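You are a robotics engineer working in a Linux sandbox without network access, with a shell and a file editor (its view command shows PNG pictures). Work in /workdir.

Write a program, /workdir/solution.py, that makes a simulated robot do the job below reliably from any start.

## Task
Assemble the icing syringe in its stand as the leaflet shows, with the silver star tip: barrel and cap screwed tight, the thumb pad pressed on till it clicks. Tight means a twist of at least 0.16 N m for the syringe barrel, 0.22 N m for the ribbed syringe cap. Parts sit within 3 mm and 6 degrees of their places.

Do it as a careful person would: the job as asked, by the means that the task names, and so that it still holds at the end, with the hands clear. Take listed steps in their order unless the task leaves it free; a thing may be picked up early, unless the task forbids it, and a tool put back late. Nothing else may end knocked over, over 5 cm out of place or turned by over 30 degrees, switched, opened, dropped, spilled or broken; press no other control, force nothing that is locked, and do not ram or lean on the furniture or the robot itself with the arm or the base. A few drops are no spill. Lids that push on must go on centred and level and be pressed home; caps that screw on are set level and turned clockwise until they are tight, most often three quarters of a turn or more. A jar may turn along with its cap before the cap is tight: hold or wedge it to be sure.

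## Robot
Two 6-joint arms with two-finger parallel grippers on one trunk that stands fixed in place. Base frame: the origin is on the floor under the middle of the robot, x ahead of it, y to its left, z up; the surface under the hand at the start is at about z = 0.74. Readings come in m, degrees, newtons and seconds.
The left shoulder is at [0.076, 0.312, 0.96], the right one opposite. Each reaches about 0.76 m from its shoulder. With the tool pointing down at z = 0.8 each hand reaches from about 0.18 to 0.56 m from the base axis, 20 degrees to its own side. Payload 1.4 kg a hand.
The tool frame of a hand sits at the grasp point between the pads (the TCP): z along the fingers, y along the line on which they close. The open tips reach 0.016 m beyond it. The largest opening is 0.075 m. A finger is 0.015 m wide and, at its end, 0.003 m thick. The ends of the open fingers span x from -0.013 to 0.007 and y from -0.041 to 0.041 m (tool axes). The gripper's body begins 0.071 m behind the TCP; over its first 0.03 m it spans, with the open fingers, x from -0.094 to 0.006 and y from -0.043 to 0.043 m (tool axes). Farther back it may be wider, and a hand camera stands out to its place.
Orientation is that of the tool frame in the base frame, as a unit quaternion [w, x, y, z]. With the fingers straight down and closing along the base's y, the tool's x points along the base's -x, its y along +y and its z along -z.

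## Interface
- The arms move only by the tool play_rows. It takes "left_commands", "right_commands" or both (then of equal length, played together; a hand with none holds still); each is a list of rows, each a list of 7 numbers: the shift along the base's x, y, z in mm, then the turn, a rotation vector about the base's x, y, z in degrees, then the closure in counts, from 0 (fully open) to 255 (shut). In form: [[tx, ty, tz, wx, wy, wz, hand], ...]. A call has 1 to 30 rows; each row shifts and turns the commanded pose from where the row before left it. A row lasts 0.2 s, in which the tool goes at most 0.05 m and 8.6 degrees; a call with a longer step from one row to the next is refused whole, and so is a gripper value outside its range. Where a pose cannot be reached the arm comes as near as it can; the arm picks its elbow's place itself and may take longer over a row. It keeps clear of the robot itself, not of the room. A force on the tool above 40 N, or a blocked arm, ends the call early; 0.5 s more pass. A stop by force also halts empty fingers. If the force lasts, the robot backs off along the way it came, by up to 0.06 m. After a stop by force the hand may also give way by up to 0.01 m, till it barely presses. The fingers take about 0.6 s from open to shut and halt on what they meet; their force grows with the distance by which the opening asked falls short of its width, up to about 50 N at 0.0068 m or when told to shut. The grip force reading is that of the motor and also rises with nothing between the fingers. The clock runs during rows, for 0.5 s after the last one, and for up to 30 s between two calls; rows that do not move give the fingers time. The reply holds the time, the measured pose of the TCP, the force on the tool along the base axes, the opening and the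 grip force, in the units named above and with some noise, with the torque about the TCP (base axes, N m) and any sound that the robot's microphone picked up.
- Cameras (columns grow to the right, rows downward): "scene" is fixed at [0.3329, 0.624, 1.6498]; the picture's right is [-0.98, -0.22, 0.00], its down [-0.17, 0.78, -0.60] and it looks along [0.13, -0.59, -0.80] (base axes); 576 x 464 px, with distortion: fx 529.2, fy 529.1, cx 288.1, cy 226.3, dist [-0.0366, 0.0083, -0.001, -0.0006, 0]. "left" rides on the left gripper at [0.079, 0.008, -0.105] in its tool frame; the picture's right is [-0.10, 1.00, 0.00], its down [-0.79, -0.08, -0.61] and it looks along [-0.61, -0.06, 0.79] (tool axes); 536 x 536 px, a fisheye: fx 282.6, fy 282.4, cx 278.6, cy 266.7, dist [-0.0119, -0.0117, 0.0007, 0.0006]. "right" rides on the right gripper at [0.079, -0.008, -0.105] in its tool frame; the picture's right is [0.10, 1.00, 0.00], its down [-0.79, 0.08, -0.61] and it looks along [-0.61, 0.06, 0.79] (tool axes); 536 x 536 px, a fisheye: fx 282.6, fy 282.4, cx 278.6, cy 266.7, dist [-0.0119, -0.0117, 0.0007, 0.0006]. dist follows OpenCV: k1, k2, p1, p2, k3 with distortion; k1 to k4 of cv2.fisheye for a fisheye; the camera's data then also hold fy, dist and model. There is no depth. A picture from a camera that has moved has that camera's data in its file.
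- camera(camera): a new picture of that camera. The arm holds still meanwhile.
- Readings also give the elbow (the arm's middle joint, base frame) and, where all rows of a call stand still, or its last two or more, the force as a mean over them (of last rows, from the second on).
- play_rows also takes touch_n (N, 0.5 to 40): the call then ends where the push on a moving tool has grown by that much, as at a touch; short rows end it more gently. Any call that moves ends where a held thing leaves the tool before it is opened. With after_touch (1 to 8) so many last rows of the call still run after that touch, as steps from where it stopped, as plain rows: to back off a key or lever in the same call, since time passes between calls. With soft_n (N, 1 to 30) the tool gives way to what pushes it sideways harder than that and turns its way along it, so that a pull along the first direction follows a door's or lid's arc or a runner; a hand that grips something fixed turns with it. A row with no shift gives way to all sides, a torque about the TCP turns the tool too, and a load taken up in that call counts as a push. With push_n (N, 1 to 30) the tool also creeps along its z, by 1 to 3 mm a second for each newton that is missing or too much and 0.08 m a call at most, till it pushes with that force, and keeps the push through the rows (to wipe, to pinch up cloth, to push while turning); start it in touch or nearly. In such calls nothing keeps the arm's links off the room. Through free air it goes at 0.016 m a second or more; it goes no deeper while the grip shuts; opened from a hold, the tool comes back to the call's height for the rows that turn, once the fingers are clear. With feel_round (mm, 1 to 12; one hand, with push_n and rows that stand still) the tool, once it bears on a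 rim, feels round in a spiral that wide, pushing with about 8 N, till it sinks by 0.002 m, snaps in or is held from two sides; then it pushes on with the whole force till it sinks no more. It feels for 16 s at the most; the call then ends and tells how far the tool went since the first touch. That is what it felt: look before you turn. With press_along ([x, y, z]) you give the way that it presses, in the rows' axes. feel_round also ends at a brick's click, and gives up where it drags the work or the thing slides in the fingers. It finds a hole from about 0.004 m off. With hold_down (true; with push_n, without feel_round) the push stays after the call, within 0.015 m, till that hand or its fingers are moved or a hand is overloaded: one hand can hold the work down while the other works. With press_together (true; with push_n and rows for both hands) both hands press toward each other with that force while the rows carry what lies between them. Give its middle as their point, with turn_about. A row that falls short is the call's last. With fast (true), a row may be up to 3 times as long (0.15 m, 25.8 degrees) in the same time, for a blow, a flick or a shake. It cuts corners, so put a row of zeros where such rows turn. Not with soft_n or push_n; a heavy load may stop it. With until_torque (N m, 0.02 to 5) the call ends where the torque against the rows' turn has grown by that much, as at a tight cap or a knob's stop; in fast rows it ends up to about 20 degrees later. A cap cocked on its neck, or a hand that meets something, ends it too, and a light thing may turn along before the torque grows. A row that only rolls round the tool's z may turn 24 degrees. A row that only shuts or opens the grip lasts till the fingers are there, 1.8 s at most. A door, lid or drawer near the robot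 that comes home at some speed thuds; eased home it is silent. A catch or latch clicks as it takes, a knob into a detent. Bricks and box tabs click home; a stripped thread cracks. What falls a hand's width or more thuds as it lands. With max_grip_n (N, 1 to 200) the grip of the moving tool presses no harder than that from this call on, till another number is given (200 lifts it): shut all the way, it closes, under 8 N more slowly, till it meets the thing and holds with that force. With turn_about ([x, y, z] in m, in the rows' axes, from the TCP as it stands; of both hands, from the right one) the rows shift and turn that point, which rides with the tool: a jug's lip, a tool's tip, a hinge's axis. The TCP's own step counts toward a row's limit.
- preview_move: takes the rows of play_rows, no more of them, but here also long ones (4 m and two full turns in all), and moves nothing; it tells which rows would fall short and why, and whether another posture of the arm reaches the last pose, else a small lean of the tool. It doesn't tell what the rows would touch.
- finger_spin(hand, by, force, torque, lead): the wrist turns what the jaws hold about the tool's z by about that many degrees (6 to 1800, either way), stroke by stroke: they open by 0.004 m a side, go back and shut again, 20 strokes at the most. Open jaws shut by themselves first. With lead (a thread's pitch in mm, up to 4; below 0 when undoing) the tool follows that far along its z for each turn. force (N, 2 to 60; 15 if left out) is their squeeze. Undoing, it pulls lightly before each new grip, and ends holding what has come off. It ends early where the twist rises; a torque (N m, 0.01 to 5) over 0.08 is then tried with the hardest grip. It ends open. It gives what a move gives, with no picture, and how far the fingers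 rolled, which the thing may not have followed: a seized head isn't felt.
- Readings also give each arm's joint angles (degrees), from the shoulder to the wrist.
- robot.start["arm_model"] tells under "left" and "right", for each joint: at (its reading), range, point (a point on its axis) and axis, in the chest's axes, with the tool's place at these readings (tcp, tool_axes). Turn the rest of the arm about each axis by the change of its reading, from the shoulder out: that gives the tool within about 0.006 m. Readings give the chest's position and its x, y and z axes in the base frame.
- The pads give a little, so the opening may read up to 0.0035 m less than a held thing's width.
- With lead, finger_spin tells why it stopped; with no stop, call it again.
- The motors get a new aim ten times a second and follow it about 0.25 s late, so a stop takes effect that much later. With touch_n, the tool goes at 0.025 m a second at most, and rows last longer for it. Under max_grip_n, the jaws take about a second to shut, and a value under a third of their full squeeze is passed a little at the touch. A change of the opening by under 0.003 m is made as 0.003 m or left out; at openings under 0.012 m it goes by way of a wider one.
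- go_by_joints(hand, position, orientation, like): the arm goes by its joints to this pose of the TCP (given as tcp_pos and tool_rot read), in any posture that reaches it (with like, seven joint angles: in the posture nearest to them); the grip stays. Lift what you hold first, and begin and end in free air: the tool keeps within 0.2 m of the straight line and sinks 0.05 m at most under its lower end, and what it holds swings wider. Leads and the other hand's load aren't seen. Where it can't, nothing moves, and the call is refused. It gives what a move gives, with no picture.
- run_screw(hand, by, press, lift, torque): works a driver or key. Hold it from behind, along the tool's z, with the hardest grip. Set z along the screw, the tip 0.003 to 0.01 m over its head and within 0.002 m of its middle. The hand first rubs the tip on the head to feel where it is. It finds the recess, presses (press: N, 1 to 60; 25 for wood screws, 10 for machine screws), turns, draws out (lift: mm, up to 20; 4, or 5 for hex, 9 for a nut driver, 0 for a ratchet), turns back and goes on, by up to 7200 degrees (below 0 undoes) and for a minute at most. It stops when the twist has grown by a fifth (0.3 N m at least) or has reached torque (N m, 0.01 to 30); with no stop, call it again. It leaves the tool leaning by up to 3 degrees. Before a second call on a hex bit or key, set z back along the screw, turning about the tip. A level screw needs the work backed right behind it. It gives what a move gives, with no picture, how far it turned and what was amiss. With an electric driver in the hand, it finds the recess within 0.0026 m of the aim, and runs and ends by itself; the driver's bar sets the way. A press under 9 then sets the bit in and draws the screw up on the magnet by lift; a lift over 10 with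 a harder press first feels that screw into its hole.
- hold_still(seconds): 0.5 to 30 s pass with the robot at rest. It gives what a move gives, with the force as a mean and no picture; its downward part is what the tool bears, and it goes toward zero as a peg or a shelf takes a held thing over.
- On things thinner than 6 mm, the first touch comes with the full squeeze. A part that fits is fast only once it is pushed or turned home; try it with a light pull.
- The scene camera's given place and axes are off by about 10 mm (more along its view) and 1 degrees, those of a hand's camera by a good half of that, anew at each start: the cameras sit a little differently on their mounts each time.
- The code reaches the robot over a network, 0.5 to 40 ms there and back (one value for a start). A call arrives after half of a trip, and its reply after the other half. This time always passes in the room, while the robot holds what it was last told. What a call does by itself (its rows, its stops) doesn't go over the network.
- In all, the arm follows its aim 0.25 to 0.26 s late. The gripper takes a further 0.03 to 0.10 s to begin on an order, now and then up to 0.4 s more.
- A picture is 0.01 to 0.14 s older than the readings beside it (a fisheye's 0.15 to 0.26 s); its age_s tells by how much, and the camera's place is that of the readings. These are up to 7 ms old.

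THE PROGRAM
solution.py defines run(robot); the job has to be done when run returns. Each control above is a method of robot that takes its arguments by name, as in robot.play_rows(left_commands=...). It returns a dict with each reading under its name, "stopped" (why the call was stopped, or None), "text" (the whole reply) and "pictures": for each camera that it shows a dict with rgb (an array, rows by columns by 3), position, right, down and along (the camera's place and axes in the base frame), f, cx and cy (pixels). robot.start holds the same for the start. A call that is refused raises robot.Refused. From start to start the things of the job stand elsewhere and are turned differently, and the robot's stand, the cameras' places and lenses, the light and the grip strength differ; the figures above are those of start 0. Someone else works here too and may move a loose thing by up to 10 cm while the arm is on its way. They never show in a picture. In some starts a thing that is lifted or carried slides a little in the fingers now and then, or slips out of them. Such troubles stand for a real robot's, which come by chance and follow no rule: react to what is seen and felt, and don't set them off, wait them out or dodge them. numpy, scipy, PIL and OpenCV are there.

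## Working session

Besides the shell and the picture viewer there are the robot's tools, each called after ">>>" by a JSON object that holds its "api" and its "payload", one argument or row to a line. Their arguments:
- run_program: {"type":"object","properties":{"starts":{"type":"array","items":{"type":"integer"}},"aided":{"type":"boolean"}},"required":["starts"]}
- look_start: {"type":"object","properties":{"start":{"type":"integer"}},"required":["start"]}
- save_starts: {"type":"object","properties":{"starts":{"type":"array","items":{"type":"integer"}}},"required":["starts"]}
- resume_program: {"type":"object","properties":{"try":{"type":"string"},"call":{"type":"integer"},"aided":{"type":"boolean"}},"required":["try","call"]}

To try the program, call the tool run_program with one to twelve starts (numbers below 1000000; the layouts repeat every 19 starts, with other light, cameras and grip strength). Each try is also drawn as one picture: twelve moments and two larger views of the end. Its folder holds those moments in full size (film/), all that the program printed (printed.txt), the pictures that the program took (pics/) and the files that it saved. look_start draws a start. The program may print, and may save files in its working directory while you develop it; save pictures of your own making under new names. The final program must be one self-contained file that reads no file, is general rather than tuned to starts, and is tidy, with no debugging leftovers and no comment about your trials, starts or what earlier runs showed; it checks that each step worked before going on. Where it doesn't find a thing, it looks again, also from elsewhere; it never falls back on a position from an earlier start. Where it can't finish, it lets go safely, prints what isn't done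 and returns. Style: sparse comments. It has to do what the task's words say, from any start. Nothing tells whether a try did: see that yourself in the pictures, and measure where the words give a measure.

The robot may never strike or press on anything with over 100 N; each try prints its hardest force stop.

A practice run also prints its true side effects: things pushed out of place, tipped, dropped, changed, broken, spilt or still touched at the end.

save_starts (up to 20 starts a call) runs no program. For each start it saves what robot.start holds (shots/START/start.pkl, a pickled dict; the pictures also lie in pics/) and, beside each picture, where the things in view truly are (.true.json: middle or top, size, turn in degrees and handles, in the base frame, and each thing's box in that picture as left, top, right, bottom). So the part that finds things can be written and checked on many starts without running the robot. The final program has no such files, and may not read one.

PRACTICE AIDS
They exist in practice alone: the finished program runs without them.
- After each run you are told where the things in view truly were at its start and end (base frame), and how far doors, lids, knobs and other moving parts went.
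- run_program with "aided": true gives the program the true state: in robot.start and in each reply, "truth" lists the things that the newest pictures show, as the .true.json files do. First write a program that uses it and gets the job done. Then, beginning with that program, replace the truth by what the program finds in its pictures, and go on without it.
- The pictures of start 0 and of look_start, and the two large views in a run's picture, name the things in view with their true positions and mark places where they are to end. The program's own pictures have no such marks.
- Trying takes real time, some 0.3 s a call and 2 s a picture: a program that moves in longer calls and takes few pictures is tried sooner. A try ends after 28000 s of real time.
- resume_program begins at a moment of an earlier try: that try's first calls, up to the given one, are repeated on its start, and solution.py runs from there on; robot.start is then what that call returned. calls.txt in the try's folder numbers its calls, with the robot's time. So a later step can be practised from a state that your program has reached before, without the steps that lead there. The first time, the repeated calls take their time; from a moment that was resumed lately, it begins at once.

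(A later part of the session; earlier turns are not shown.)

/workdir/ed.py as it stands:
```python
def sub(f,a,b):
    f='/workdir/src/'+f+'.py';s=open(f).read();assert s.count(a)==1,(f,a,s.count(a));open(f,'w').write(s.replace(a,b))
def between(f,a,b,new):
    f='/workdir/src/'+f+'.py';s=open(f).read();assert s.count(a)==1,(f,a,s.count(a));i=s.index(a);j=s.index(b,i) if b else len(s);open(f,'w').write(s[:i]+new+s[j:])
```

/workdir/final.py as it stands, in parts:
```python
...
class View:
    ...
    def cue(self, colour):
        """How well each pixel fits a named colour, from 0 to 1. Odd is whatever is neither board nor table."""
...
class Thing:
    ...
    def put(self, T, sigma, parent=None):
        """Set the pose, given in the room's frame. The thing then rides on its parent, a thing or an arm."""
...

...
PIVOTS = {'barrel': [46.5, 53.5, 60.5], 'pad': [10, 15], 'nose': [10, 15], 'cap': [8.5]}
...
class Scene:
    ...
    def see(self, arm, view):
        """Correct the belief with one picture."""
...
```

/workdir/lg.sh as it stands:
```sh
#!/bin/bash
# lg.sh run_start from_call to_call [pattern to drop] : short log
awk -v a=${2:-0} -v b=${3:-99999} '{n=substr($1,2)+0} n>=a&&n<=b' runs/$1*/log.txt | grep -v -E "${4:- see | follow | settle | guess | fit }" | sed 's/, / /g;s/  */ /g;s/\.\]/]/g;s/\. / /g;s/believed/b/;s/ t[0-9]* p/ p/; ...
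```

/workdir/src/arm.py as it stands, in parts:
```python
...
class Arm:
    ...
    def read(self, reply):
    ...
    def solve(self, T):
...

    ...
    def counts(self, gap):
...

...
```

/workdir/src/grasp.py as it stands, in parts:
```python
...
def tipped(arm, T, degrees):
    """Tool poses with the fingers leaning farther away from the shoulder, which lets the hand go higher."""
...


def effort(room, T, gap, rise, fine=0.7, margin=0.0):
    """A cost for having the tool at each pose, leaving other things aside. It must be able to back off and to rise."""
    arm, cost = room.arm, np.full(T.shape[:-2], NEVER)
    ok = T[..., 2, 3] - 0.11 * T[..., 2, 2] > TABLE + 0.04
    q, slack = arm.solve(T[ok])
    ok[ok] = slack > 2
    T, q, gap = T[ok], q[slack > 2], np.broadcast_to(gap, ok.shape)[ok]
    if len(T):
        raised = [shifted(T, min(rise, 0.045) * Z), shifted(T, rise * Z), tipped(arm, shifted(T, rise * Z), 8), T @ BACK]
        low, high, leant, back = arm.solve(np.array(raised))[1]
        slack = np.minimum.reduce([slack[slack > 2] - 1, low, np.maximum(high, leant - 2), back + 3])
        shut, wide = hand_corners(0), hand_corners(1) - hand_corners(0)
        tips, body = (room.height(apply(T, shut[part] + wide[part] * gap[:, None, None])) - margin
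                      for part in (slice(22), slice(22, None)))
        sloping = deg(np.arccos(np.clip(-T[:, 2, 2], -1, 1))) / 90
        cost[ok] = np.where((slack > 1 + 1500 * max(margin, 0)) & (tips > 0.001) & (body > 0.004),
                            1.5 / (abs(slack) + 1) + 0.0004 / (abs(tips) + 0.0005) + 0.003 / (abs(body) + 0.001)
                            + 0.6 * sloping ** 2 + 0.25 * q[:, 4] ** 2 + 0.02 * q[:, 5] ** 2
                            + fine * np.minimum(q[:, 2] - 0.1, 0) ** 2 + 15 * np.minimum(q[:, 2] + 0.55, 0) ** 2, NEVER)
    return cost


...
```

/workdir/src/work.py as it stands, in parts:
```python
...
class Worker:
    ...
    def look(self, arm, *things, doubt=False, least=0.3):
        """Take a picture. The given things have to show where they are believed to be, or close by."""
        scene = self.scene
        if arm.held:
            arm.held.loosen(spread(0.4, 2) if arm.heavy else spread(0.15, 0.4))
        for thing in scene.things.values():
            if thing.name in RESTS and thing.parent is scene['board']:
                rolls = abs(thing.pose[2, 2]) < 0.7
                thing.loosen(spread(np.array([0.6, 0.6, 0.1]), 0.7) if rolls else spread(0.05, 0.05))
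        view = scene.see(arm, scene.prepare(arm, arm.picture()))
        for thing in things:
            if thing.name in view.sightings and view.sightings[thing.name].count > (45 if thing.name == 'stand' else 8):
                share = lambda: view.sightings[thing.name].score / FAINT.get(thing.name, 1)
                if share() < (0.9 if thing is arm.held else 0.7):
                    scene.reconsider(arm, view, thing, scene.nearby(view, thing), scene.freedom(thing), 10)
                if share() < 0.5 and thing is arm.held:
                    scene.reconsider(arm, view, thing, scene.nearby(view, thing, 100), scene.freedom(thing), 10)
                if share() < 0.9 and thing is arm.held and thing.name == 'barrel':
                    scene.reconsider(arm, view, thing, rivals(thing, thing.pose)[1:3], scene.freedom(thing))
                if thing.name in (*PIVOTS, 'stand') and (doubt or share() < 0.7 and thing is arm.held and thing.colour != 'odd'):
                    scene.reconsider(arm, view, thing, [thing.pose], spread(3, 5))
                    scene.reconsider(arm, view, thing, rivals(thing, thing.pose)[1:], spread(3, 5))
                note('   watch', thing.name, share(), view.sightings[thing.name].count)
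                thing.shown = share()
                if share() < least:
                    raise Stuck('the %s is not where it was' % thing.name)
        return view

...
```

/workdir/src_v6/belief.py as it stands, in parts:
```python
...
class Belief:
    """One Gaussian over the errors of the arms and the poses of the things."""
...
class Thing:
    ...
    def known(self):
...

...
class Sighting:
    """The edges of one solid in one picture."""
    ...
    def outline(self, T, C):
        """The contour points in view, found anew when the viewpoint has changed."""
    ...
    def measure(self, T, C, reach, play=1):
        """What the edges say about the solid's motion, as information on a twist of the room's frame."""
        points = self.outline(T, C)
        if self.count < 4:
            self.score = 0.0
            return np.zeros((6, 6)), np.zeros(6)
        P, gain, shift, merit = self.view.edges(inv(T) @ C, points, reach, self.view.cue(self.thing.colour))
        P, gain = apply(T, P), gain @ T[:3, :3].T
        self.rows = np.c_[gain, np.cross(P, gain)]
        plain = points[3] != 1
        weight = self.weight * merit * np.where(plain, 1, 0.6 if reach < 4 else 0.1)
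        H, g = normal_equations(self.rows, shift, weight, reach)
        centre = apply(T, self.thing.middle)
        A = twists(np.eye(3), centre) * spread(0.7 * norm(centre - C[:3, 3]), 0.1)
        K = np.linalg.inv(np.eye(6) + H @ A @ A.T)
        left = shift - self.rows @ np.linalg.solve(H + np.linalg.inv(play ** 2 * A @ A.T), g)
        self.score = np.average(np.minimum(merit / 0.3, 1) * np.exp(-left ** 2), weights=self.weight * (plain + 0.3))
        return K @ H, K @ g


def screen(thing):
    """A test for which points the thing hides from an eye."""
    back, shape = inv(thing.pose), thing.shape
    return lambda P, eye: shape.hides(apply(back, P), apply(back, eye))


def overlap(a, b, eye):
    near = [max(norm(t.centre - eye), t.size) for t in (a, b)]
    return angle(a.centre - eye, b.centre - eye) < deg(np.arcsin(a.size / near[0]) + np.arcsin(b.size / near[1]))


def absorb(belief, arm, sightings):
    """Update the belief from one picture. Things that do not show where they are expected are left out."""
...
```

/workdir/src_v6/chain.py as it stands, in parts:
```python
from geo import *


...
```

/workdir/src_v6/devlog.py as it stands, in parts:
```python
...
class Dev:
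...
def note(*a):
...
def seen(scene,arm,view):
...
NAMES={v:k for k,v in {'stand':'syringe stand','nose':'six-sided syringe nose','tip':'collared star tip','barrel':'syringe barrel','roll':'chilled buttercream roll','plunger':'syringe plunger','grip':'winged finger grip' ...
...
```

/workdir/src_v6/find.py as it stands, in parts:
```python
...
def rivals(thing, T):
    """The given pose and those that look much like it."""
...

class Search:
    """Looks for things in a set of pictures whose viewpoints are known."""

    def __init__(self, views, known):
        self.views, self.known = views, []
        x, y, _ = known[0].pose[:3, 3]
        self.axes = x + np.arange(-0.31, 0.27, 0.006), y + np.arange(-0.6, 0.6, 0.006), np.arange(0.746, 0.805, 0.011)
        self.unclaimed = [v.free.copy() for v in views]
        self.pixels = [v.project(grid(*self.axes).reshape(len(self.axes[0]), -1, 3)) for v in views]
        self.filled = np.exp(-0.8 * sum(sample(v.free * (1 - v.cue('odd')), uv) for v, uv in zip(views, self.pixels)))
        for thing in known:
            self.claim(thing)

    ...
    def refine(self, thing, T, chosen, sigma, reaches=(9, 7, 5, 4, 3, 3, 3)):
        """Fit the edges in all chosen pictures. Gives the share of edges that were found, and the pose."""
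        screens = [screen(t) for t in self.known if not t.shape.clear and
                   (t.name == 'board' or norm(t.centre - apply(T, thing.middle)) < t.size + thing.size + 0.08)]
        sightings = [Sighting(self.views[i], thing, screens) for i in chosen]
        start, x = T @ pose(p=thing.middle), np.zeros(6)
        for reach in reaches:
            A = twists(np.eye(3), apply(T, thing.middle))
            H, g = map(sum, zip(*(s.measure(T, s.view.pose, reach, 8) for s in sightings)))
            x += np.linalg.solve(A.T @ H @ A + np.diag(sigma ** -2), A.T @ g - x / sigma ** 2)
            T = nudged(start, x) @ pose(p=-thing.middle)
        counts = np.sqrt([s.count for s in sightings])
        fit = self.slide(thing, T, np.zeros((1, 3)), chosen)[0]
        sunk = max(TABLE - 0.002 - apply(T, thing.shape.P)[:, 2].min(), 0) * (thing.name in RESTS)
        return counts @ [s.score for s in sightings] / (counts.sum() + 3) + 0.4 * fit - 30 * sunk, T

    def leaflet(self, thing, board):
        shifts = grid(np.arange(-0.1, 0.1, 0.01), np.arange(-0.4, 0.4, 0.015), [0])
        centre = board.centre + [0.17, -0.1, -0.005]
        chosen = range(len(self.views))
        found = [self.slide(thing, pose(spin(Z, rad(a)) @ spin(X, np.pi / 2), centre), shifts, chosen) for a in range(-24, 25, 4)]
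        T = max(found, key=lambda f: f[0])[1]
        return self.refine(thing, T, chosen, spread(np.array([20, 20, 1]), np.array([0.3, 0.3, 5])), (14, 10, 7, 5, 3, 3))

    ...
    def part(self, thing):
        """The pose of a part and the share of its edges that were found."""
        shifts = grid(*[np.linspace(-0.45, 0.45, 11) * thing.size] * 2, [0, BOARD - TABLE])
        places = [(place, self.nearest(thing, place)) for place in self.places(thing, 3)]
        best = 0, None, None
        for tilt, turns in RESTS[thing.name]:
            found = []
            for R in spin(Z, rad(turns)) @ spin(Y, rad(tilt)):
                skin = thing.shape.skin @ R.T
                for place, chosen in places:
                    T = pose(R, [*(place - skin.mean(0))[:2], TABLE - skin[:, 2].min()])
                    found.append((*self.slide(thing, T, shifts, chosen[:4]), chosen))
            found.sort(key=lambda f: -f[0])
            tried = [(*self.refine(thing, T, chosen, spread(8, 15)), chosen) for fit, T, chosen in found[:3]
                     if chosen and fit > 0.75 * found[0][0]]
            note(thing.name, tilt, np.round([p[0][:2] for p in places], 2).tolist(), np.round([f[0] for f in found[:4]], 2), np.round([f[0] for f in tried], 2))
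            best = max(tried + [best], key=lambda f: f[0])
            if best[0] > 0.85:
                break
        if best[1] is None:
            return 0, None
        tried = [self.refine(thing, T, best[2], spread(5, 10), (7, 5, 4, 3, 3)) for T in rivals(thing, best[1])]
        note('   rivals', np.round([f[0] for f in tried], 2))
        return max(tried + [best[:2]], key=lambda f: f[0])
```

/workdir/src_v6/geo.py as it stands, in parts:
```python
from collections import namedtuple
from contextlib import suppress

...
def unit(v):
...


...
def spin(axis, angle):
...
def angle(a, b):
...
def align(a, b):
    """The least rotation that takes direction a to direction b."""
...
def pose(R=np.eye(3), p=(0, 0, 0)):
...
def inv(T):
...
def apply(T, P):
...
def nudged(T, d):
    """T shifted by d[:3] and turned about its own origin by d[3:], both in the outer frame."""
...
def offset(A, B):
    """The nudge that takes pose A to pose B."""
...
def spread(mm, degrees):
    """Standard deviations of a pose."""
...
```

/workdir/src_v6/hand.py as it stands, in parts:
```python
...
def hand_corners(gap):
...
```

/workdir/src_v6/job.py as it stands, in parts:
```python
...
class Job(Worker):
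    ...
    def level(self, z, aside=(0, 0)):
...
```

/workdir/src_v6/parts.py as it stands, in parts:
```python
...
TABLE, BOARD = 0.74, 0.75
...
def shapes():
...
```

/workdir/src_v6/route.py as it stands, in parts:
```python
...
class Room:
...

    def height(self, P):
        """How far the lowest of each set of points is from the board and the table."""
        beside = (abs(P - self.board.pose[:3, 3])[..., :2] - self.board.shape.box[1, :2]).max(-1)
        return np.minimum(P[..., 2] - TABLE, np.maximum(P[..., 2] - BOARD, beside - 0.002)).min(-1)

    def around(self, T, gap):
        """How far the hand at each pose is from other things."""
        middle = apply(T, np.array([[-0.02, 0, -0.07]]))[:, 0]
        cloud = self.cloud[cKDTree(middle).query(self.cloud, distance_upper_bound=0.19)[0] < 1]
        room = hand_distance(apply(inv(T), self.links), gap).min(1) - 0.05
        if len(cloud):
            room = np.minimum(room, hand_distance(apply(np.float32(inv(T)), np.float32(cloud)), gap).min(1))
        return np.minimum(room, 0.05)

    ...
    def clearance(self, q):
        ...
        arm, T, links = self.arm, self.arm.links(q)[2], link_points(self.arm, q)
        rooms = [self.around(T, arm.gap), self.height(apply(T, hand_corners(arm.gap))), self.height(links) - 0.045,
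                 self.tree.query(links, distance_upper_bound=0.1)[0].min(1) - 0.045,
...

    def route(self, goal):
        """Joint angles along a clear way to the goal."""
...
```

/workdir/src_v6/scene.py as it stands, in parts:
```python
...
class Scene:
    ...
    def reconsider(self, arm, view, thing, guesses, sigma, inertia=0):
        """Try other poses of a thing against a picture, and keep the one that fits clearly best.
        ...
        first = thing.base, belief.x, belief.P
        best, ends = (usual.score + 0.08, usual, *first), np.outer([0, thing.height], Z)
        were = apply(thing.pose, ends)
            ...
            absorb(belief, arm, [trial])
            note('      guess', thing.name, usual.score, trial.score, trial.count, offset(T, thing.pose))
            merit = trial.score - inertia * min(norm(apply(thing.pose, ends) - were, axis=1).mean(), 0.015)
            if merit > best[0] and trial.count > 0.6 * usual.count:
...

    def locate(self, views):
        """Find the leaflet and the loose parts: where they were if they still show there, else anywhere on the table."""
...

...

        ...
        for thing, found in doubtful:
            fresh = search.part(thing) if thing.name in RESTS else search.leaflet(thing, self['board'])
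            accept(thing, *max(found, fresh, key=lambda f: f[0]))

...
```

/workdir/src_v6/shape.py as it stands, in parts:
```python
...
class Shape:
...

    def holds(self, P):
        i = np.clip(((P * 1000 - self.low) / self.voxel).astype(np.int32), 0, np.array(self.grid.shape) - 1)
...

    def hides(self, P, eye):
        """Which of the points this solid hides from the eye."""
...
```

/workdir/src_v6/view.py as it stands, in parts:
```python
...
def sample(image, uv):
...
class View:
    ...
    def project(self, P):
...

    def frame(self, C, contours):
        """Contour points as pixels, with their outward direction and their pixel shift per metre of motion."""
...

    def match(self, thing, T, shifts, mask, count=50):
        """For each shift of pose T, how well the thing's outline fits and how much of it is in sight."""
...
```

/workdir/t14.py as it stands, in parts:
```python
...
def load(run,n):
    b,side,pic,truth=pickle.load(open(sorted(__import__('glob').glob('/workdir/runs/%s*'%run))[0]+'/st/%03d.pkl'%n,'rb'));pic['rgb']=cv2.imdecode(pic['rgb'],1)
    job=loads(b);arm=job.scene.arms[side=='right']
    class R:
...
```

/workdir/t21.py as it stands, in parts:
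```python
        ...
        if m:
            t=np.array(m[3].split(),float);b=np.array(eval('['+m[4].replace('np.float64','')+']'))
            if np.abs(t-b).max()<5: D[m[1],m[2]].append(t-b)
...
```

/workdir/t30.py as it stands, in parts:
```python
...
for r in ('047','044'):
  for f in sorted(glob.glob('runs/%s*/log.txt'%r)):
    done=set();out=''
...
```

View /workdir/v/a.png

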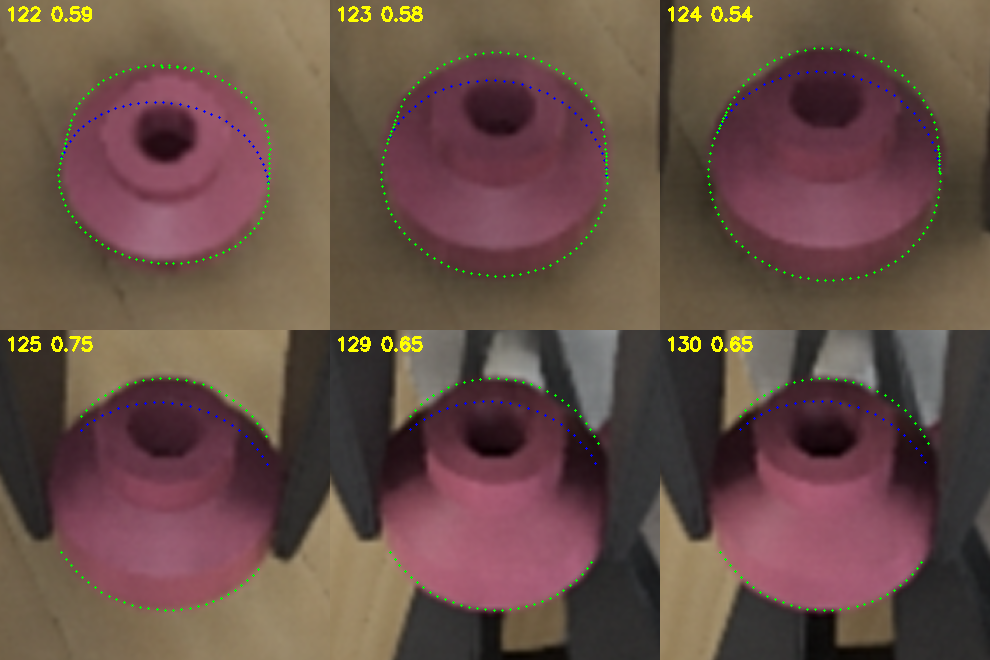

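```bash
cd /workdir && cat src/geo.py | sed -n 1,95p | grep -A2 "^def " | grep "^def " ; cat > x.py <<'EOF'
from ed import *
sub('shape','''    def holds(self, P):''','''    @cached_property
    def surface(self):
        """Points of the surface, the way they face, and the share of the sky that they see."""
        ways = unit(np.random.default_rng(0).normal(size=(150, 3)))
        ways, P = np.r_[ways, -ways], self.skin[:1200]
        free = ~np.any([self.holds(P[:, None] + ways * step) for step in (0.0015, 0.003, 0.005, 0.008, 0.012, 0.018, 0.025)], 0)
        return P, unit(free @ ways + 1e-9), np.minimum(2 * free.mean(1), 1)

    def holds(self, P):''')
sub('shape','from geo import *','from geo import *\nfrom functools import cached_property')
EOF
python x.py; sed -i 's/^from contextlib import suppress$/from contextlib import suppress\nfrom functools import cached_property/' build.py
cat > t35.py <<'EOF'
"shading data: true pose and rivals in close pictures"
from t14 import *
import glob,re
def shade(view,thing,T,screens):
    P,N,sky=thing.shape.surface;eye=view.pose[:3,3];e=apply(inv(T),eye);facing=np.sum(N*unit(e-P),1)
    keep=facing>.15;keep[keep]=~thing.shape.hides(P[keep]+.0003*N[keep],e)
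    W=apply(T,P);keep&=sample(view.free,view.project(W))[0]>.9
    for h in screens:
        if keep.any(): keep[keep]=~h(W[keep],eye)
    if keep.sum()<10: return None
    uv=view.project(W[keep]);return np.c_[sample(view.image,uv)[0],sample(view.cue(thing.colour),uv)[0],N[keep]@T[:3,:3].T,sky[keep],facing[keep]]
def mirrored(thing,T,eye,z):
    c=apply(T,z*Z);return pose(p=c)@pose(spin(unit(eye-c),np.pi))@pose(p=-c)@T
out=[]
for run in sys.argv[2:]:
  for d in sorted(glob.glob('runs/%s_*'%run)):
    last={}
    for l in open(d+'/log.txt'):
        m=re.match(r'c\d+ t\d+ p(\d+) +watch (pad|nose|cap) ',l)
        if not m: continue
        n,name=int(m[1]),m[2];last[name]=last.get(name,0)+1
        if last[name] not in (1,3,4,5): continue
        job,arm=load(d[5:],n);S=job.scene;t=S[name]
        if not t.known or t.parent is S['stand']: continue
        try: v=job.look(arm,t,least=0)
        except Stuck: continue
        truth={NAMES.get(x['name'],x['name']):x for x in pickle.load(open(d+'/st/%03d.pkl'%n,'rb'))[3] or []}
        if name not in truth or name not in v.sightings: continue
        usual=v.sightings[name];T0=t.pose;b=S.belief;first=t.base,b.x,b.P;z=PIVOTS[name][-1]/1000
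        guesses=rivals(t,T0);guesses+=[mirrored(t,T,v.pose[:3,3],z) for T in guesses];res=[]
        for T in guesses:
            b.x,b.P=first[1].copy(),first[2].copy();t.put(T,spread(3,5),t.parent)
            s=Sighting(v,t,usual.screens);absorb(b,arm,[s]);v.pose=arm.pose@arm.mount
            res.append((angle(t.pose[:3,2],T0[:3,2]),angle(t.pose[:3,2],Z),s.score,s.count,shade(v,t,t.pose,usual.screens)))
        out.append((d[5:],n,name,t.parent is arm,truth[name]['tilt'],res))
pickle.dump(out,open(sys.argv[1],'wb'));print(len(out))
EOF
(timeout 560 python t35.py /tmp/sh1.pkl 048 > /tmp/a.txt 2>&1 &) ; time timeout 560 python t35.py /tmp/sh2.pkl 050; sleep 20; cat /tmp/a.txt
```

```text
def unit(v):
def rot(v):
def rotvec(R):
def spin(axis, angle):
def angle(a, b):
def align(a, b):
def pose(R=np.eye(3), p=(0, 0, 0)):
def inv(T):
def apply(T, P):
def shifted(T, d):
def nudged(T, d):
def offset(A, B):
def leaning(heading, lean, roll=0.0):
def twists(R, p):
def ramp(x, a, b):
def spread(mm, degrees):
def grid(*axes):
108
112
real	2m38.744s
user	2m34.302s
sys	0m0.906s
```

```bash
cd /workdir && cat > t36.py <<'EOF'
import pickle,numpy as np
D=pickle.load(open('/tmp/sh1.pkl','rb'))+pickle.load(open('/tmp/sh2.pkl','rb'))
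def resid(S,k,c,p=1):
    if S is None: return .5
    y=np.log(S[:,:3].mean(1)+10)-k*np.log(S[:,7]+c);A=np.c_[np.ones(len(y)),S[:,4:7]];w=np.sqrt(S[:,8])
    r=y-A@np.linalg.solve((A*w[:,None]**2).T@A+np.diag([0,1,1,1.]),(A*w[:,None]**2).T@y)
    return np.average(abs(r)**p,weights=w*w)**(1/p)
def pairs(name,k,c,p):
    o=[]
    for run,n,nm,held,tilt,res in D:
        if nm!=name: continue
        good=[r for r in res if r[0]<12];bad=[r for r in res if r[0]>30]
        if abs(res[0][1]-tilt)>12: continue
        g=max(good,key=lambda r:r[2])
        for b in bad:
            if b[2]>g[2]-.25: o.append((g[2]-b[2],resid(g[4],k,c,p),resid(b[4],k,c,p),run,n))
    return o
if __name__=='__main__':
  for name in('pad','nose','cap'):
    for k,c,p in((0,.1,2),(.2,.1,2),(.35,.1,2),(.5,.1,2),(.35,.1,1),(.5,.3,2),(.8,.5,2)):
        o=pairs(name,k,c,p);a=np.array([x[:3] for x in o]);d=np.log(a[:,2]/a[:,1])
        print(name,k,c,p,len(o),'good %.3f'%np.median(a[:,1]),'logratio pct',np.round(np.percentile(d,[0,5,25,50]),2),'score',np.round(np.percentile(a[:,0],[0,5,25,50]),2),'both',np.round(np.percentile(a[:,0]+.3*d,[0,5,25,50]),2))
  for run,n,nm,held,tilt,res in D:
    if abs(res[0][1]-tilt)>12: print(run,n,nm,tilt,[(int(r[1]),round(r[2],2),round(resid(r[4],.35,.1,2),3)) for r in res])
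EOF
python t36.py | sed 's/np.float64//g' | cut -c1-230
```

```text
pad 0 0.1 2 98 good 0.129 logratio pct [-0.41 -0.26  0.08  0.19] score [-0.19 -0.16  0.11  0.19] both [-0.21 -0.12  0.15  0.27]
pad 0.2 0.1 2 98 good 0.127 logratio pct [-0.4  -0.23  0.16  0.3 ] score [-0.19 -0.16  0.11  0.19] both [-0.11 -0.07  0.15  0.28]
pad 0.35 0.1 2 98 good 0.126 logratio pct [-0.39 -0.22  0.18  0.23] score [-0.19 -0.16  0.11  0.19] both [-0.13 -0.09  0.16  0.28]
pad 0.5 0.1 2 98 good 0.125 logratio pct [-0.38 -0.21 -0.    0.24] score [-0.19 -0.16  0.11  0.19] both [-0.22 -0.16  0.17  0.28]
pad 0.35 0.1 1 98 good 0.090 logratio pct [-0.25 -0.12  0.22  0.31] score [-0.19 -0.16  0.11  0.19] both [-0.13 -0.08  0.18  0.3 ]
pad 0.5 0.3 2 98 good 0.125 logratio pct [-0.39 -0.22  0.19  0.24] score [-0.19 -0.16  0.11  0.19] both [-0.13 -0.09  0.16  0.28]
pad 0.8 0.5 2 98 good 0.124 logratio pct [-0.38 -0.2   0.09  0.25] score [-0.19 -0.16  0.11  0.19] both [-0.18 -0.13  0.17  0.29]
nose 0 0.1 2 44 good 0.256 logratio pct [-0.44 -0.37 -0.11  0.  ] score [0.05 0.07 0.17 0.2 ] both [-0.01  0.03  0.13  0.2 ]
nose 0.2 0.1 2 44 good 0.242 logratio pct [-0.42 -0.36 -0.1   0.05] score [0.05 0.07 0.17 0.2 ] both [0.   0.04 0.13 0.21]
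nose 0.35 0.1 2 44 good 0.210 logratio pct [-0.39 -0.35 -0.08  0.06] score [0.05 0.07 0.17 0.2 ] both [0.01 0.05 0.14 0.21]
nose 0.5 0.1 2 44 good 0.198 logratio pct [-0.37 -0.33 -0.06  0.07] score [0.05 0.07 0.17 0.2 ] both [0.02 0.06 0.14 0.22]
nose 0.35 0.1 1 44 good 0.163 logratio pct [-0.46 -0.42 -0.15  0.06] score [0.05 0.07 0.17 0.2 ] both [-0.06 -0.01  0.12  0.22]
nose 0.5 0.3 2 44 good 0.205 logratio pct [-0.39 -0.34 -0.07  0.07] score [0.05 0.07 0.17 0.2 ] both [0.02 0.05 0.14 0.22]
nose 0.8 0.5 2 44 good 0.196 logratio pct [-0.36 -0.32 -0.04  0.08] score [0.05 0.07 0.17 0.2 ] both [0.02 0.06 0.14 0.22]
cap 0 0.1 2 26 good 0.135 logratio pct [0.15 0.24 0.68 1.03] score [0.16 0.18 0.21 0.22] both [0.24 0.25 0.41 0.54]
cap 0.2 0.1 2 26 good 0.135 logratio pct [0.1  0.25 0.68 1.02] score [0.16 0.18 0.21 0.22] both [0.23 0.25 0.41 0.54]
cap 0.35 0.1 2 26 good 0.135 logratio pct [0.08 0.27 0.68 1.02] score [0.16 0.18 0.21 0.22] both [0.22 0.26 0.42 0.54]
cap 0.5 0.1 2 26 good 0.135 logratio pct [0.07 0.32 0.7  1.04] score [0.16 0.18 0.21 0.22] both [0.22 0.27 0.42 0.54]
cap 0.35 0.1 1 26 good 0.096 logratio pct [0.19 0.37 0.53 0.78] score [0.16 0.18 0.21 0.22] both [0.28 0.29 0.38 0.47]
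cap 0.5 0.3 2 26 good 0.135 logratio pct [0.07 0.28 0.69 1.03] score [0.16 0.18 0.21 0.22] both [0.22 0.26 0.42 0.54]
cap 0.8 0.5 2 26 good 0.135 logratio pct [0.07 0.32 0.7  1.04] score [0.16 0.18 0.21 0.22] both [0.22 0.28 0.42 0.54]
050_start56 122 pad 180 [(60, (0.72), (0.239)), (118, (0.55), (0.272)), (117, (0.53), (0.269)), (17, (0.63), (0.205)), (165, (0.51), (0.259)), (165, (0.48), (0.246))]
```

```bash
cd /workdir && cat > x.py <<'EOF'
from t36 import *
o=pairs('pad',.35,.1,2);o.sort(key=lambda x:x[0]+.3*np.log(x[2]/x[1]));seen=set()
for x in o:
    if x[3:] in seen: continue
    seen.add(x[3:]);print(np.round(x[:3],2),x[3:])
    if len(seen)>8: break
EOF
python x.py; python t34.py $(python x.py | sed -E "s/.*\('(.*)', ([0-9]+)\)/\1:pad:\2/")
```

```text
[-0.19  0.14  0.17] ('048_start19', 105)
[-0.16  0.15  0.18] ('050_start57', 106)
[-0.17  0.19  0.23] ('048_start19', 106)
[-0.16  0.2   0.25] ('050_start57', 107)
[0.   0.18 0.14] ('050_start57', 97)
[0.13 0.1  0.06] ('050_start54', 96)
[0.17 0.21 0.15] ('048_start19', 96)
[0.2  0.13 0.11] ('050_start69', 108)
[0.12 0.15 0.15] ('050_start57', 95)
```

View /workdir/v/a.png

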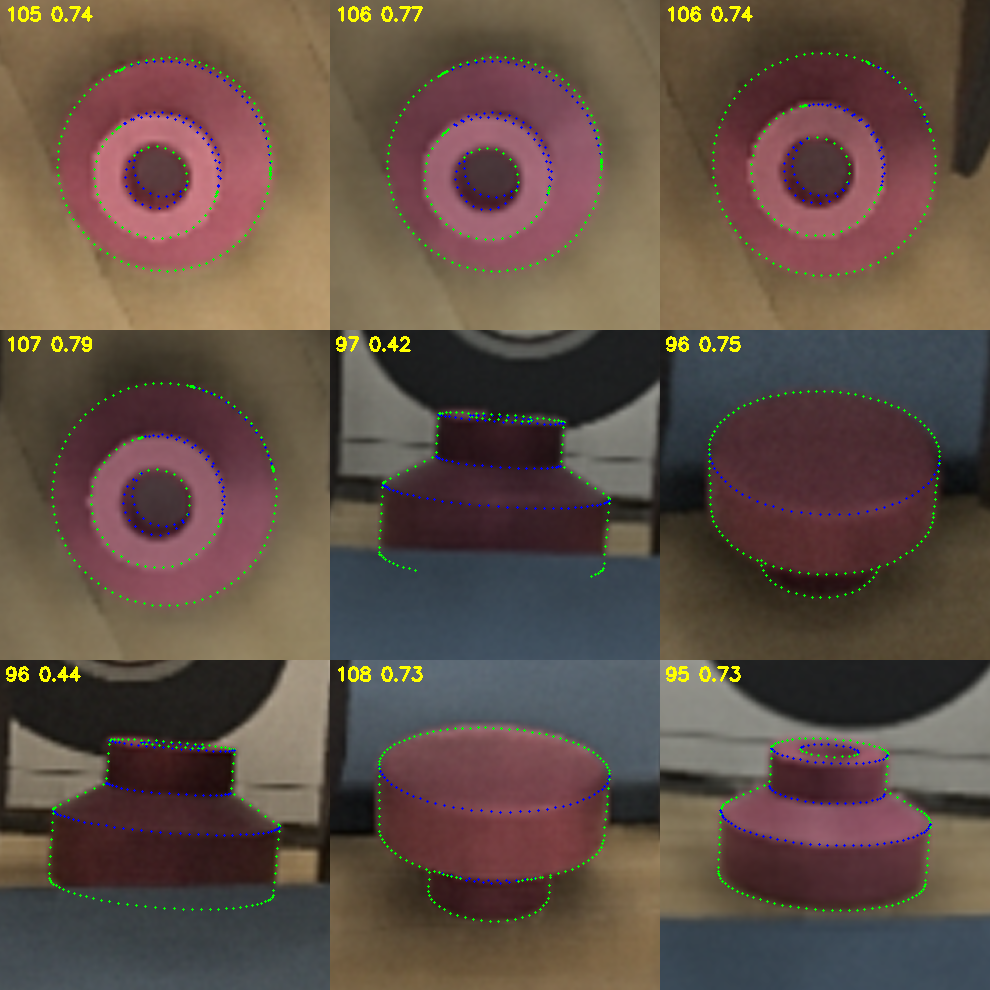

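```bash
cd /workdir && cp src_v6/shape.py src/shape.py && sed -i '/^from functools import cached_property$/d' build.py && python - <<'EOF'
s=open('t35.py').read()
i=s.index('def shade');j=s.index('def mirrored')
s=s[:i]+s[j:]
s=s.replace("shade(v,t,t.pose,usual.screens)))","np.float32(v.project(apply(t.pose,s.points[0]))) if s.count else None))")
s=s.replace("res=[]\n","res=[]\n        if t.parent is not arm: guesses+=[pose(p=t.centre)@pose(align(sg*T0[:3,2],Z)@T0[:3,:3])@pose(p=-t.middle) for sg in(1,-1)]\n")
s=s.replace("truth[name]['tilt'],res))","truth[name]['tilt'],res,cv2.imencode('.png',v.rgb)[1],np.packbits(v.free>.9)))")
s=s.replace("if last[name] not in (1,3,4,5): continue","if last[name] not in (1,3,4,5) and not (name=='pad' and last[name]<14): continue")
open('t35.py','w').write(s)
EOF
(timeout 570 python t35.py /tmp/sh1.pkl 048 > /tmp/a.txt 2>&1 &) ; timeout 560 python t35.py /tmp/sh2.pkl 050; sleep 15; cat /tmp/a.txt
cat > t36.py <<'EOF'
import pickle,numpy as np,cv2
D=pickle.load(open('/tmp/sh1.pkl','rb'))+pickle.load(open('/tmp/sh2.pkl','rb'))
def edges(png,lo):
    im=cv2.GaussianBlur(np.float32(cv2.imdecode(png,1)),(0,0),.6)
    return cv2.Canny(np.uint8(cv2.GaussianBlur(100*np.log(im.mean(2)/25+1),(0,0),.8)),lo,2*lo,L2gradient=True)>0
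def stray(E,free,uv,r=3):
    if uv is None: return 0
    m=np.zeros(E.shape,np.uint8);uv=np.int32(uv+.5);h=cv2.convexHull(uv);cv2.fillConvexPoly(m,h,1)
    for p in uv.tolist(): cv2.circle(m,p,r,0,-1)
    return (m*E*free).sum()/cv2.arcLength(h,True)
def table(lo,r):
    o=[]
    for run,n,nm,held,tilt,res,png,free in D:
        E=edges(png,lo);free=np.unpackbits(free)[:536*536].reshape(536,536)
        o.append((run,n,nm,held,tilt,[(*x[:4],stray(E,free,x[4],r)) for x in res]))
    return o
def pairs(tab,name):
    o=[]
    for run,n,nm,held,tilt,res in tab:
        if nm!=name or abs(res[0][1]-tilt)>12: continue
        good=[r for r in res if r[0]<12];bad=[r for r in res if r[0]>30]
        g=max(good,key=lambda r:r[2])
        for b in bad:
            if b[2]>g[2]-.25: o.append((g[2]-b[2],g[4],b[4],run,n))
    return o
if __name__=='__main__':
  for lo,r in((10,3),(16,3),(24,3),(16,2)):
    tab=table(lo,r)
    for name in('pad','nose','cap'):
        a=np.array([x[:3] for x in pairs(tab,name)]);d=a[:,2]-a[:,1];pc=lambda v:np.round(np.percentile(v,[0,5,25,50]),2)
        print(name,lo,r,len(a),'good %.2f'%np.median(a[:,1]),'d',pc(d),'score',pc(a[:,0]),'both',pc(a[:,0]+.5*d))
    for run,n,nm,held,tilt,res in tab:
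        if abs(res[0][1]-tilt)>12 and not held and n<123: print('  ',run,n,nm,tilt,' '.join('%d:%.2f/%.2f'%(r[1],r[2],r[4]) for r in res))
EOF
python t36.py | cut -c1-200
```

```text
147
147
pad 10 3 177 good 0.29 d [-0.39 -0.08  0.1   0.28] score [-0.22 -0.19 -0.11  0.15] both [-0.1   0.14  0.25  0.32]
nose 10 3 45 good 0.89 d [-0.85 -0.75 -0.54  0.22] score [0.05 0.07 0.17 0.2 ] both [-0.26 -0.15 -0.11  0.29]
cap 10 3 48 good 0.40 d [-0.1  -0.04  0.12  0.16] score [0.16 0.18 0.22 0.23] both [0.15 0.2  0.27 0.31]
   050_start56 122 pad 180 60:0.72/1.00 118:0.55/0.37 117:0.53/0.39 17:0.63/1.28 165:0.51/0.53 165:0.48/0.45 2:0.70/1.32 178:0.48/0.07
pad 16 3 177 good 0.09 d [-0.26 -0.02  0.12  0.3 ] score [-0.22 -0.19 -0.11  0.15] both [-0.09  0.17  0.26  0.32]
nose 16 3 45 good 0.68 d [-0.81 -0.71 -0.62  0.22] score [0.05 0.07 0.17 0.2 ] both [-0.25 -0.16 -0.08  0.25]
cap 16 3 48 good 0.10 d [0.08 0.12 0.18 0.19] score [0.16 0.18 0.22 0.23] both [0.26 0.27 0.31 0.32]
   050_start56 122 pad 180 60:0.72/0.91 118:0.55/0.31 117:0.53/0.34 17:0.63/1.19 165:0.51/0.49 165:0.48/0.41 2:0.70/1.22 178:0.48/0.03
pad 24 3 177 good 0.01 d [-0.21 -0.02  0.1   0.26] score [-0.22 -0.19 -0.11  0.15] both [-0.1   0.16  0.24  0.31]
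nose 24 3 45 good 0.63 d [-0.77 -0.75 -0.59  0.23] score [0.05 0.07 0.17 0.2 ] both [-0.22 -0.17 -0.08  0.29]
cap 24 3 48 good 0.00 d [0.15 0.16 0.18 0.19] score [0.16 0.18 0.22 0.23] both [0.26 0.28 0.31 0.32]
   050_start56 122 pad 180 60:0.72/0.86 118:0.55/0.29 117:0.53/0.31 17:0.63/1.09 165:0.51/0.46 165:0.48/0.38 2:0.70/1.12 178:0.48/0.01
pad 16 2 177 good 0.10 d [-0.47 -0.07  0.06  0.31] score [-0.22 -0.19 -0.11  0.15] both [-0.19  0.14  0.24  0.33]
nose 16 2 45 good 0.82 d [-1.03 -0.84 -0.61  0.19] score [0.05 0.07 0.17 0.2 ] both [-0.35 -0.21 -0.08  0.25]
cap 16 2 48 good 0.13 d [0.11 0.14 0.19 0.21] score [0.16 0.18 0.22 0.23] both [0.24 0.27 0.32 0.34]
   050_start56 122 pad 180 60:0.72/1.08 118:0.55/0.62 117:0.53/0.68 17:0.63/1.28 165:0.51/0.80 165:0.48/0.80 2:0.70/1.25 178:0.48/0.26
```

```bash
cd /workdir && cat > x.py <<'EOF'
from ed import *
sub('view','''    def frame(self, C, contours):''','''    def stray(self, P):
        """How much edge lies within the outline of some contour points but away from them, as a share of that outline."""
        if 'edge' not in self.cues:
            tone = cv2.GaussianBlur(100 * np.log(self.image.mean(2) / 25 + 1), (0, 0), 0.8)
            self.cues['edge'] = (cv2.Canny(np.uint8(tone), 18, 36, L2gradient=True) > 0) * self.free
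        uv, inside = np.int32(self.project(P) + 0.5), np.zeros_like(self.free)
        cv2.fillConvexPoly(inside, cv2.convexHull(uv), 1)
        for point in uv.tolist():
            cv2.circle(inside, point, 3, 0, -1)
        return np.sum(inside * self.cues['edge']) / (cv2.arcLength(cv2.convexHull(uv), True) + 1)

    def frame(self, C, contours):''')
sub('belief','''        return K @ H, K @ g

''','''        return K @ H, K @ g

    def merit(self, T):
        """The score, less the edges left unexplained on a part whose faces are plain."""
        plain = self.thing.name in ('pad', 'cap') and self.count > 4
        return self.score - (0.5 * self.view.stray(apply(T, self.points[0])) if plain else 0)


def over_ground(board, P):
    """How far the lowest of each set of points is from the board and the table."""
    beside = (abs(P - board.pose[:3, 3])[..., :2] - board.shape.box[1, :2]).max(-1)
    return np.minimum(P[..., 2] - TABLE, np.maximum(P[..., 2] - BOARD, beside - 0.002)).min(-1)

''')
between('route','    def height(self, P):','    def around','')
s=open('src/route.py').read().replace('self.height(','over_ground(self.board, ');open('src/route.py','w').write(s)
sub('route','''        rooms = [self.around(T, arm.gap), over_ground(self.board, apply(T, hand_corners(arm.gap))), over_ground(self.board, links) - 0.045,
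                 self.tree.query(links, distance_upper_bound=0.1)[0].min(1) - 0.045,
''','''        rooms = [self.around(T, arm.gap), over_ground(self.board, apply(T, hand_corners(arm.gap))),
                 over_ground(self.board, links) - 0.045, self.tree.query(links, distance_upper_bound=0.1)[0].min(1) - 0.045,
''')
sub('grasp','room.height(apply(','over_ground(room.board, apply(')
sub('find','''        sunk = max(TABLE - 0.002 - apply(T, thing.shape.P)[:, 2].min(), 0) * (thing.name in RESTS)
        return counts @ [s.score for s in sightings] / (counts.sum() + 3) + 0.4 * fit - 30 * sunk, T
''','''        gap = over_ground(self.known[0], apply(T, thing.shape.P)) * (thing.name in RESTS)
        unlikely = 30 * (max(-gap - 0.002, 0) + np.clip(gap - 0.003, 0, 0.003))
        return counts @ [s.merit(T) for s in sightings] / (counts.sum() + 3) + 0.4 * fit - unlikely, T
''')
sub('find','''

class Search:''','''

def mirages(thing, eye):
    """Poses in which a squat part has much the same outline from one eye: mirrored about the line of sight, or level."""
    T, middle = thing.pose, pose(p=-thing.middle)
    turns = [spin(unit(eye - thing.centre), np.pi) @ T[:3, :3] @ flip for flip in (np.eye(3), DOWN)]
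    turns += [align(up * T[:3, 2], Z) @ T[:3, :3] for up in (1, -1)]
    return [pose(R, thing.centre) @ middle for R in turns if angle(R[:, 2], T[:3, 2]) > 10]


class Search:''')
sub('scene','(usual.score + 0.08, usual, *first)','(usual.merit(thing.pose) + 0.08, usual, *first)')
sub('scene','''            note('      guess', thing.name, usual.score, trial.score, trial.count, offset(T, thing.pose))
            merit = trial.score - inertia''','''            note('      guess', thing.name, usual.score, trial.score, trial.merit(thing.pose), trial.count, offset(T, thing.pose))
            merit = trial.merit(thing.pose) - inertia''')
sub('work','''                    scene.reconsider(arm, view, thing, rivals(thing, thing.pose)[1:], spread(3, 5))
''','''                    others = mirages(thing, view.pose[:3, 3]) if thing.size < 0.03 and doubt else []
                    scene.reconsider(arm, view, thing, rivals(thing, thing.pose)[1:] + others, spread(3, 5))
''')
EOF
python x.py; cat > t37.py <<'EOF'
"replay a survey: t37.py RUN_startS[:last picture] ..."
from t14 import *
import glob
for a in sys.argv[1:]:
  for d in sorted(glob.glob('runs/'+a.split(':')[0]+'*')):
    last=int(a.split(':')[1]) if ':' in a else 11;views=[];t0=time.time()
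    for n in range(last-9,last+1):
        job,arm=load(d[5:],n);views.append(job.look(arm))
    truth={};S=job.scene
    for n in range(last-9,last+1): truth.update({NAMES.get(x['name'],x['name']):x for x in pickle.load(open(d+'/st/%03d.pkl'%n,'rb'))[3] or []})
    Dev.echo=bool(os.environ.get('E'));S.locate(views);Dev.echo=False;out=d[5:]
    e0=S['stand'].centre-truth['stand']['centre'] if S['stand'].known else 0
    for k in RESTS:
        t=S[k]
        if t.parent is S['stand']: continue
        if not t.known: out+=' %s LOST'%k;continue
        e=(t.centre-truth[k]['centre']-e0)*1000;tl=angle(t.pose[:3,2],Z);dt=abs(tl-truth[k]['tilt'])
        if k=='roll': dt=min(dt,abs(180-tl-truth[k]['tilt']))
        if norm(e)>5 or dt>8 or t.merit<.6: out+=' %s%s %.0f/%d m%.2f'%(k,np.int32(e).tolist(),tl,truth[k]['tilt'],t.merit)
    print(out,flush=True)
EOF
python -c "
import sys;sys.path[:0]=['src']
from belief import *
b=Belief();print({n:round(Thing(n,s,b).size,3) for n,s in shapes().items()})"; E=1 python t37.py 050_start53 | grep -A1 -E "nose|^050" | cut -c1-200;  E=1 python t37.py 050_start56:121 | grep -E "pad|^050|rivals" | cut -c1-200
```

```text
{'table': np.float64(0.794), 'board': np.float64(0.405), 'block': np.float64(0.053), 'plain tip': np.float64(0.016), 'leaflet': np.float64(0.262), 'stand': np.float64(0.068), 'nose': np.float64(0.027), 'tip': np.float64(0.029), 'barrel': np.float64(0.06), 'roll': np.float64(0.034), 'plunger': np.float64(0.044), 'grip': np.float64(0.054), 'cap': np.float64(0.026), 'pad': np.float64(0.019)}
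c0 t0 p9  nose 0 [[0.43, 0.29], [0.58, -0.36]] [1.06 1.01 0.99 0.46] [0.8  0.8  0.68]
c0 t0 p9  nose 180 [[0.43, 0.29], [0.58, -0.36]] [1.1  1.06 1.02 0.44] [0.66 0.66 0.55]
c0 t0 p9  nose 90 [[0.43, 0.29], [0.58, -0.36]] [0.94 0.89 0.89 0.86] [0.4  0.5  0.54]
c0 t0 p9     rivals [0.79 0.75 0.72 0.65 0.56 0.64 0.68 0.55 0.63]
c0 t0 p9  found nose 0.8023 [0.4426 0.2854 0.7466] 
c0 t0 p9  pad 0 [[0.58, -0.36]] [1.29] [1.11]
--
050_start53 nose[0, 1, 2] 0/21 m0.80
c0 t0 p9  pad 0 [[0.26, -0.29]] [1.12] [0.6]
c0 t0 p9  pad 180 [[0.26, -0.29]] [0.99] [0.67]
c0 t0 p9  pad 53 [[0.26, -0.29]] [1.13 1.13 1.11 1.09] [0.65 0.64 0.62]
c0 t0 p9     rivals [0.67 0.58 0.62]
c0 t0 p9  found pad 0.6714 [ 0.2621 -0.2861  0.7708] 
050_start56 pad[-1, -4, 9] 180/180 m0.67
```

```bash
cd /workdir && cat > x.py <<'EOF'
from ed import *
sub('find','''            x += np.linalg.solve(A.T @ H @ A + np.diag(sigma ** -2), A.T @ g - x / sigma ** 2)
            T = nudged(start, x) @ pose(p=-thing.middle)
''','''            rests = np.eye(6)[2] / 0.002 ** 2 * (abs(gap(T)) < 0.01 and thing.name in RESTS)
            x += np.linalg.solve(A.T @ H @ A + np.diag(sigma ** -2 + rests), A.T @ g - x / sigma ** 2 - rests * gap(T))
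            T = nudged(start, x) @ pose(p=-thing.middle)
''')
sub('find','''        start, x = T @ pose(p=thing.middle), np.zeros(6)
''','''        start, x = T @ pose(p=thing.middle), np.zeros(6)
        gap = lambda T: over_ground(self.board, apply(T, thing.shape.P))
''')
sub('find','''        gap = over_ground(self.known[0], apply(T, thing.shape.P)) * (thing.name in RESTS)
        unlikely = 30 * (max(-gap - 0.002, 0) + np.clip(gap - 0.003, 0, 0.003))
''','''        unlikely = 30 * (max(-gap(T) - 0.002, 0) + np.clip(gap(T) - 0.003, 0, 0.003)) * (thing.name in RESTS)
''')
sub('find','self.views, self.known = views, []','self.views, self.board, self.known = views, known[1], []')
sub('find','''    def leaflet(self, thing, board):''','''    def tipped(self, thing, T):
        """Poses tipped over the board's edge, for a squat part that stands across it."""
        centre = apply(T, thing.middle)
        beside = abs(centre - self.board.centre)[:2] - self.board.shape.box[1, :2]
        out = np.sign(centre - self.board.centre) * np.eye(3)[np.argmax(beside)]
        if abs(beside.max()) > thing.size or thing.size > 0.03:
            return []
        return [pose(rot(np.cross(Z, out) * rad(a)) @ T[:3, :3], centre) @ pose(p=-thing.middle) for a in (10, 20)]

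    def leaflet(self, thing):''')
sub('find','centre = board.centre +','centre = self.board.centre +')
sub('scene',"search.leaflet(thing, self['board'])","search.leaflet(thing)")
sub('find','''        tried = [self.refine(thing, T, best[2], spread(5, 10), (7, 5, 4, 3, 3)) for T in rivals(thing, best[1])]
        note('   rivals', np.round([f[0] for f in tried], 2))
        return max(tried + [best[:2]], key=lambda f: f[0])''','''        *best, chosen = best
        for variants in (rivals, self.tipped):
            tried = [self.refine(thing, T, chosen, spread(5, 10), (7, 5, 4, 3, 3)) for T in variants(thing, best[1])]
            note('   rivals', np.round([f[0] for f in tried], 2))
            best = max(tried + [best], key=lambda f: f[0])
        return best''')
EOF
python x.py; (timeout 570 python t37.py 047 048_start1 048_start2 050_start56:121 > /tmp/a.txt 2>&1 &) ; timeout 570 python t37.py 050 048_start3; sleep 1; cat /tmp/a.txt
```

```text
050_start50
050_start51 barrel[0, 0, 0] 90/90 m0.56 tip[0, 1, 2] 94/82 m0.78
050_start52
050_start53
050_start54
050_start55
050_start56 barrel[0, 0, 0] 90/90 m0.58
050_start57
050_start58
050_start69 tip[1, 0, 0] 94/82 m0.77
048_start31
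048_start32
048_start33
048_start34
048_start36
048_start37 barrel[0, 0, 0] 90/90 m0.60
047_start0
047_start11
047_start12
047_start13
047_start17
047_start18
047_start6
047_start8
048_start19
048_start21
048_start22 barrel[0, 0, 0] 90/90 m0.49
048_start26
050_start56
```

```bash
cd /workdir && grep "found barrel" runs/048_start22/log.txt | cut -c1-100; N=30 W=190 ./lg.sh 050_start52 168 192 " follow | settle | guess | fit "; N=12 W=150 ./lg.sh 050_start56 314 321 " follow | settle | guess | fit "; grep "found grip" runs/050_start56/log.txt | cut -c1-100
```

```text
c22 t47 p11  found barrel 0.4899 [0.5045 0.3204 0.772 ] err [6, -2, 0] tilt 90 true 90
c171 p48 see r tab0.66/58 boa0.92/196 blo0.77/81 lea0.55/11 sta0.57/370 nos0.14/135 tip0.54/93 bar0.32/413 rol0.86/19 plu0.77/134 gri0.48/17
c171 p48 watch barrel 0.6364 456.3
c171 p48 watch stand 0.7644 370.9
c184 p48 above [-4.0 -6.2 24.1 | -0.9 0.0 0.1] barrel true [ -3 -5 151] tilt 1 b [-3.9 -4.9 166.1]
c185 p48 landed [-5.0 -13.6 20.1 | -3.7 0.8 0.2] barrel true [ -2 -9 149] tilt 4 b [-4.2 -9.7 162.0]
c186 p48 lowered 0.101 [-2.3 -16.7 3.4 | -3.0 0.3 0.0] 0.8 barrel true [ -2 -8 146] tilt 11 b [-1.9 -13.4 160.4]
c186 p48 RETRY barrel [-2.3 -16.6 19.3 | -3.0 0.3 0.0]
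c188 p49 see r tab0.67/55 boa0.92/195 blo0.82/60 lea0.69/14 sta0.64/361 nos0.26/134 tip0.37/92 bar0.17/450 rol0.79/21 plu0.78/133 gri0.58/54
c188 p49 watch barrel 0.7329 362.6
c188 p49 watch stand 0.8486 361.4
c188 p49 STUCK the barrel does not go in
c315 p72 see r tab0.77/117 boa0.87/264 blo0.80/90 lea0.48/105 sta0.64/326 nos0.24/86 tip0.45/12 bar0.56/411 rol0.79/93 plu0.58/233 gri0.86/70
c315 p72 watch stand 0.8541 326.9
c315 p72 CHECK plunger 0.5843 233.7 0 [0.2 0.2 -0.1 | -0.1 0.0 0.0] plunger true [ 0 0 199] tilt 0 b [-0.0 0.0 198.9]
c315 p72 DONE plunger plunger true [ 0 0 199] tilt 0 b [-0.0 0.0 198.9]
c315 p72 === checkpoint grip
c315 p72 pick grip right 1.828 beta 0 [0 0 0.018]
c318 p73 see r tab0.68/43 boa0.75/97 lea0.53/31 gri0.73/215 cap0.62/166
c318 p73 watch grip 0.7285 216
c320 p74 see r tab0.69/35 boa0.86/82 lea0.60/25 gri0.02/228 cap0.73/135
c320 p74 watch grip 0.02495 228.5
c320 p74 STUCK the grip is not where it was
c22 t51 p11  found grip 1.437 [ 0.4932 -0.2585  0.7506] err [6, 1, 1] tilt 1 true 0
c346 t603 p82  found grip 1.481 [ 0.5346 -0.2346  0.7498] err [5, 0, 0] tilt 1 true 0
```

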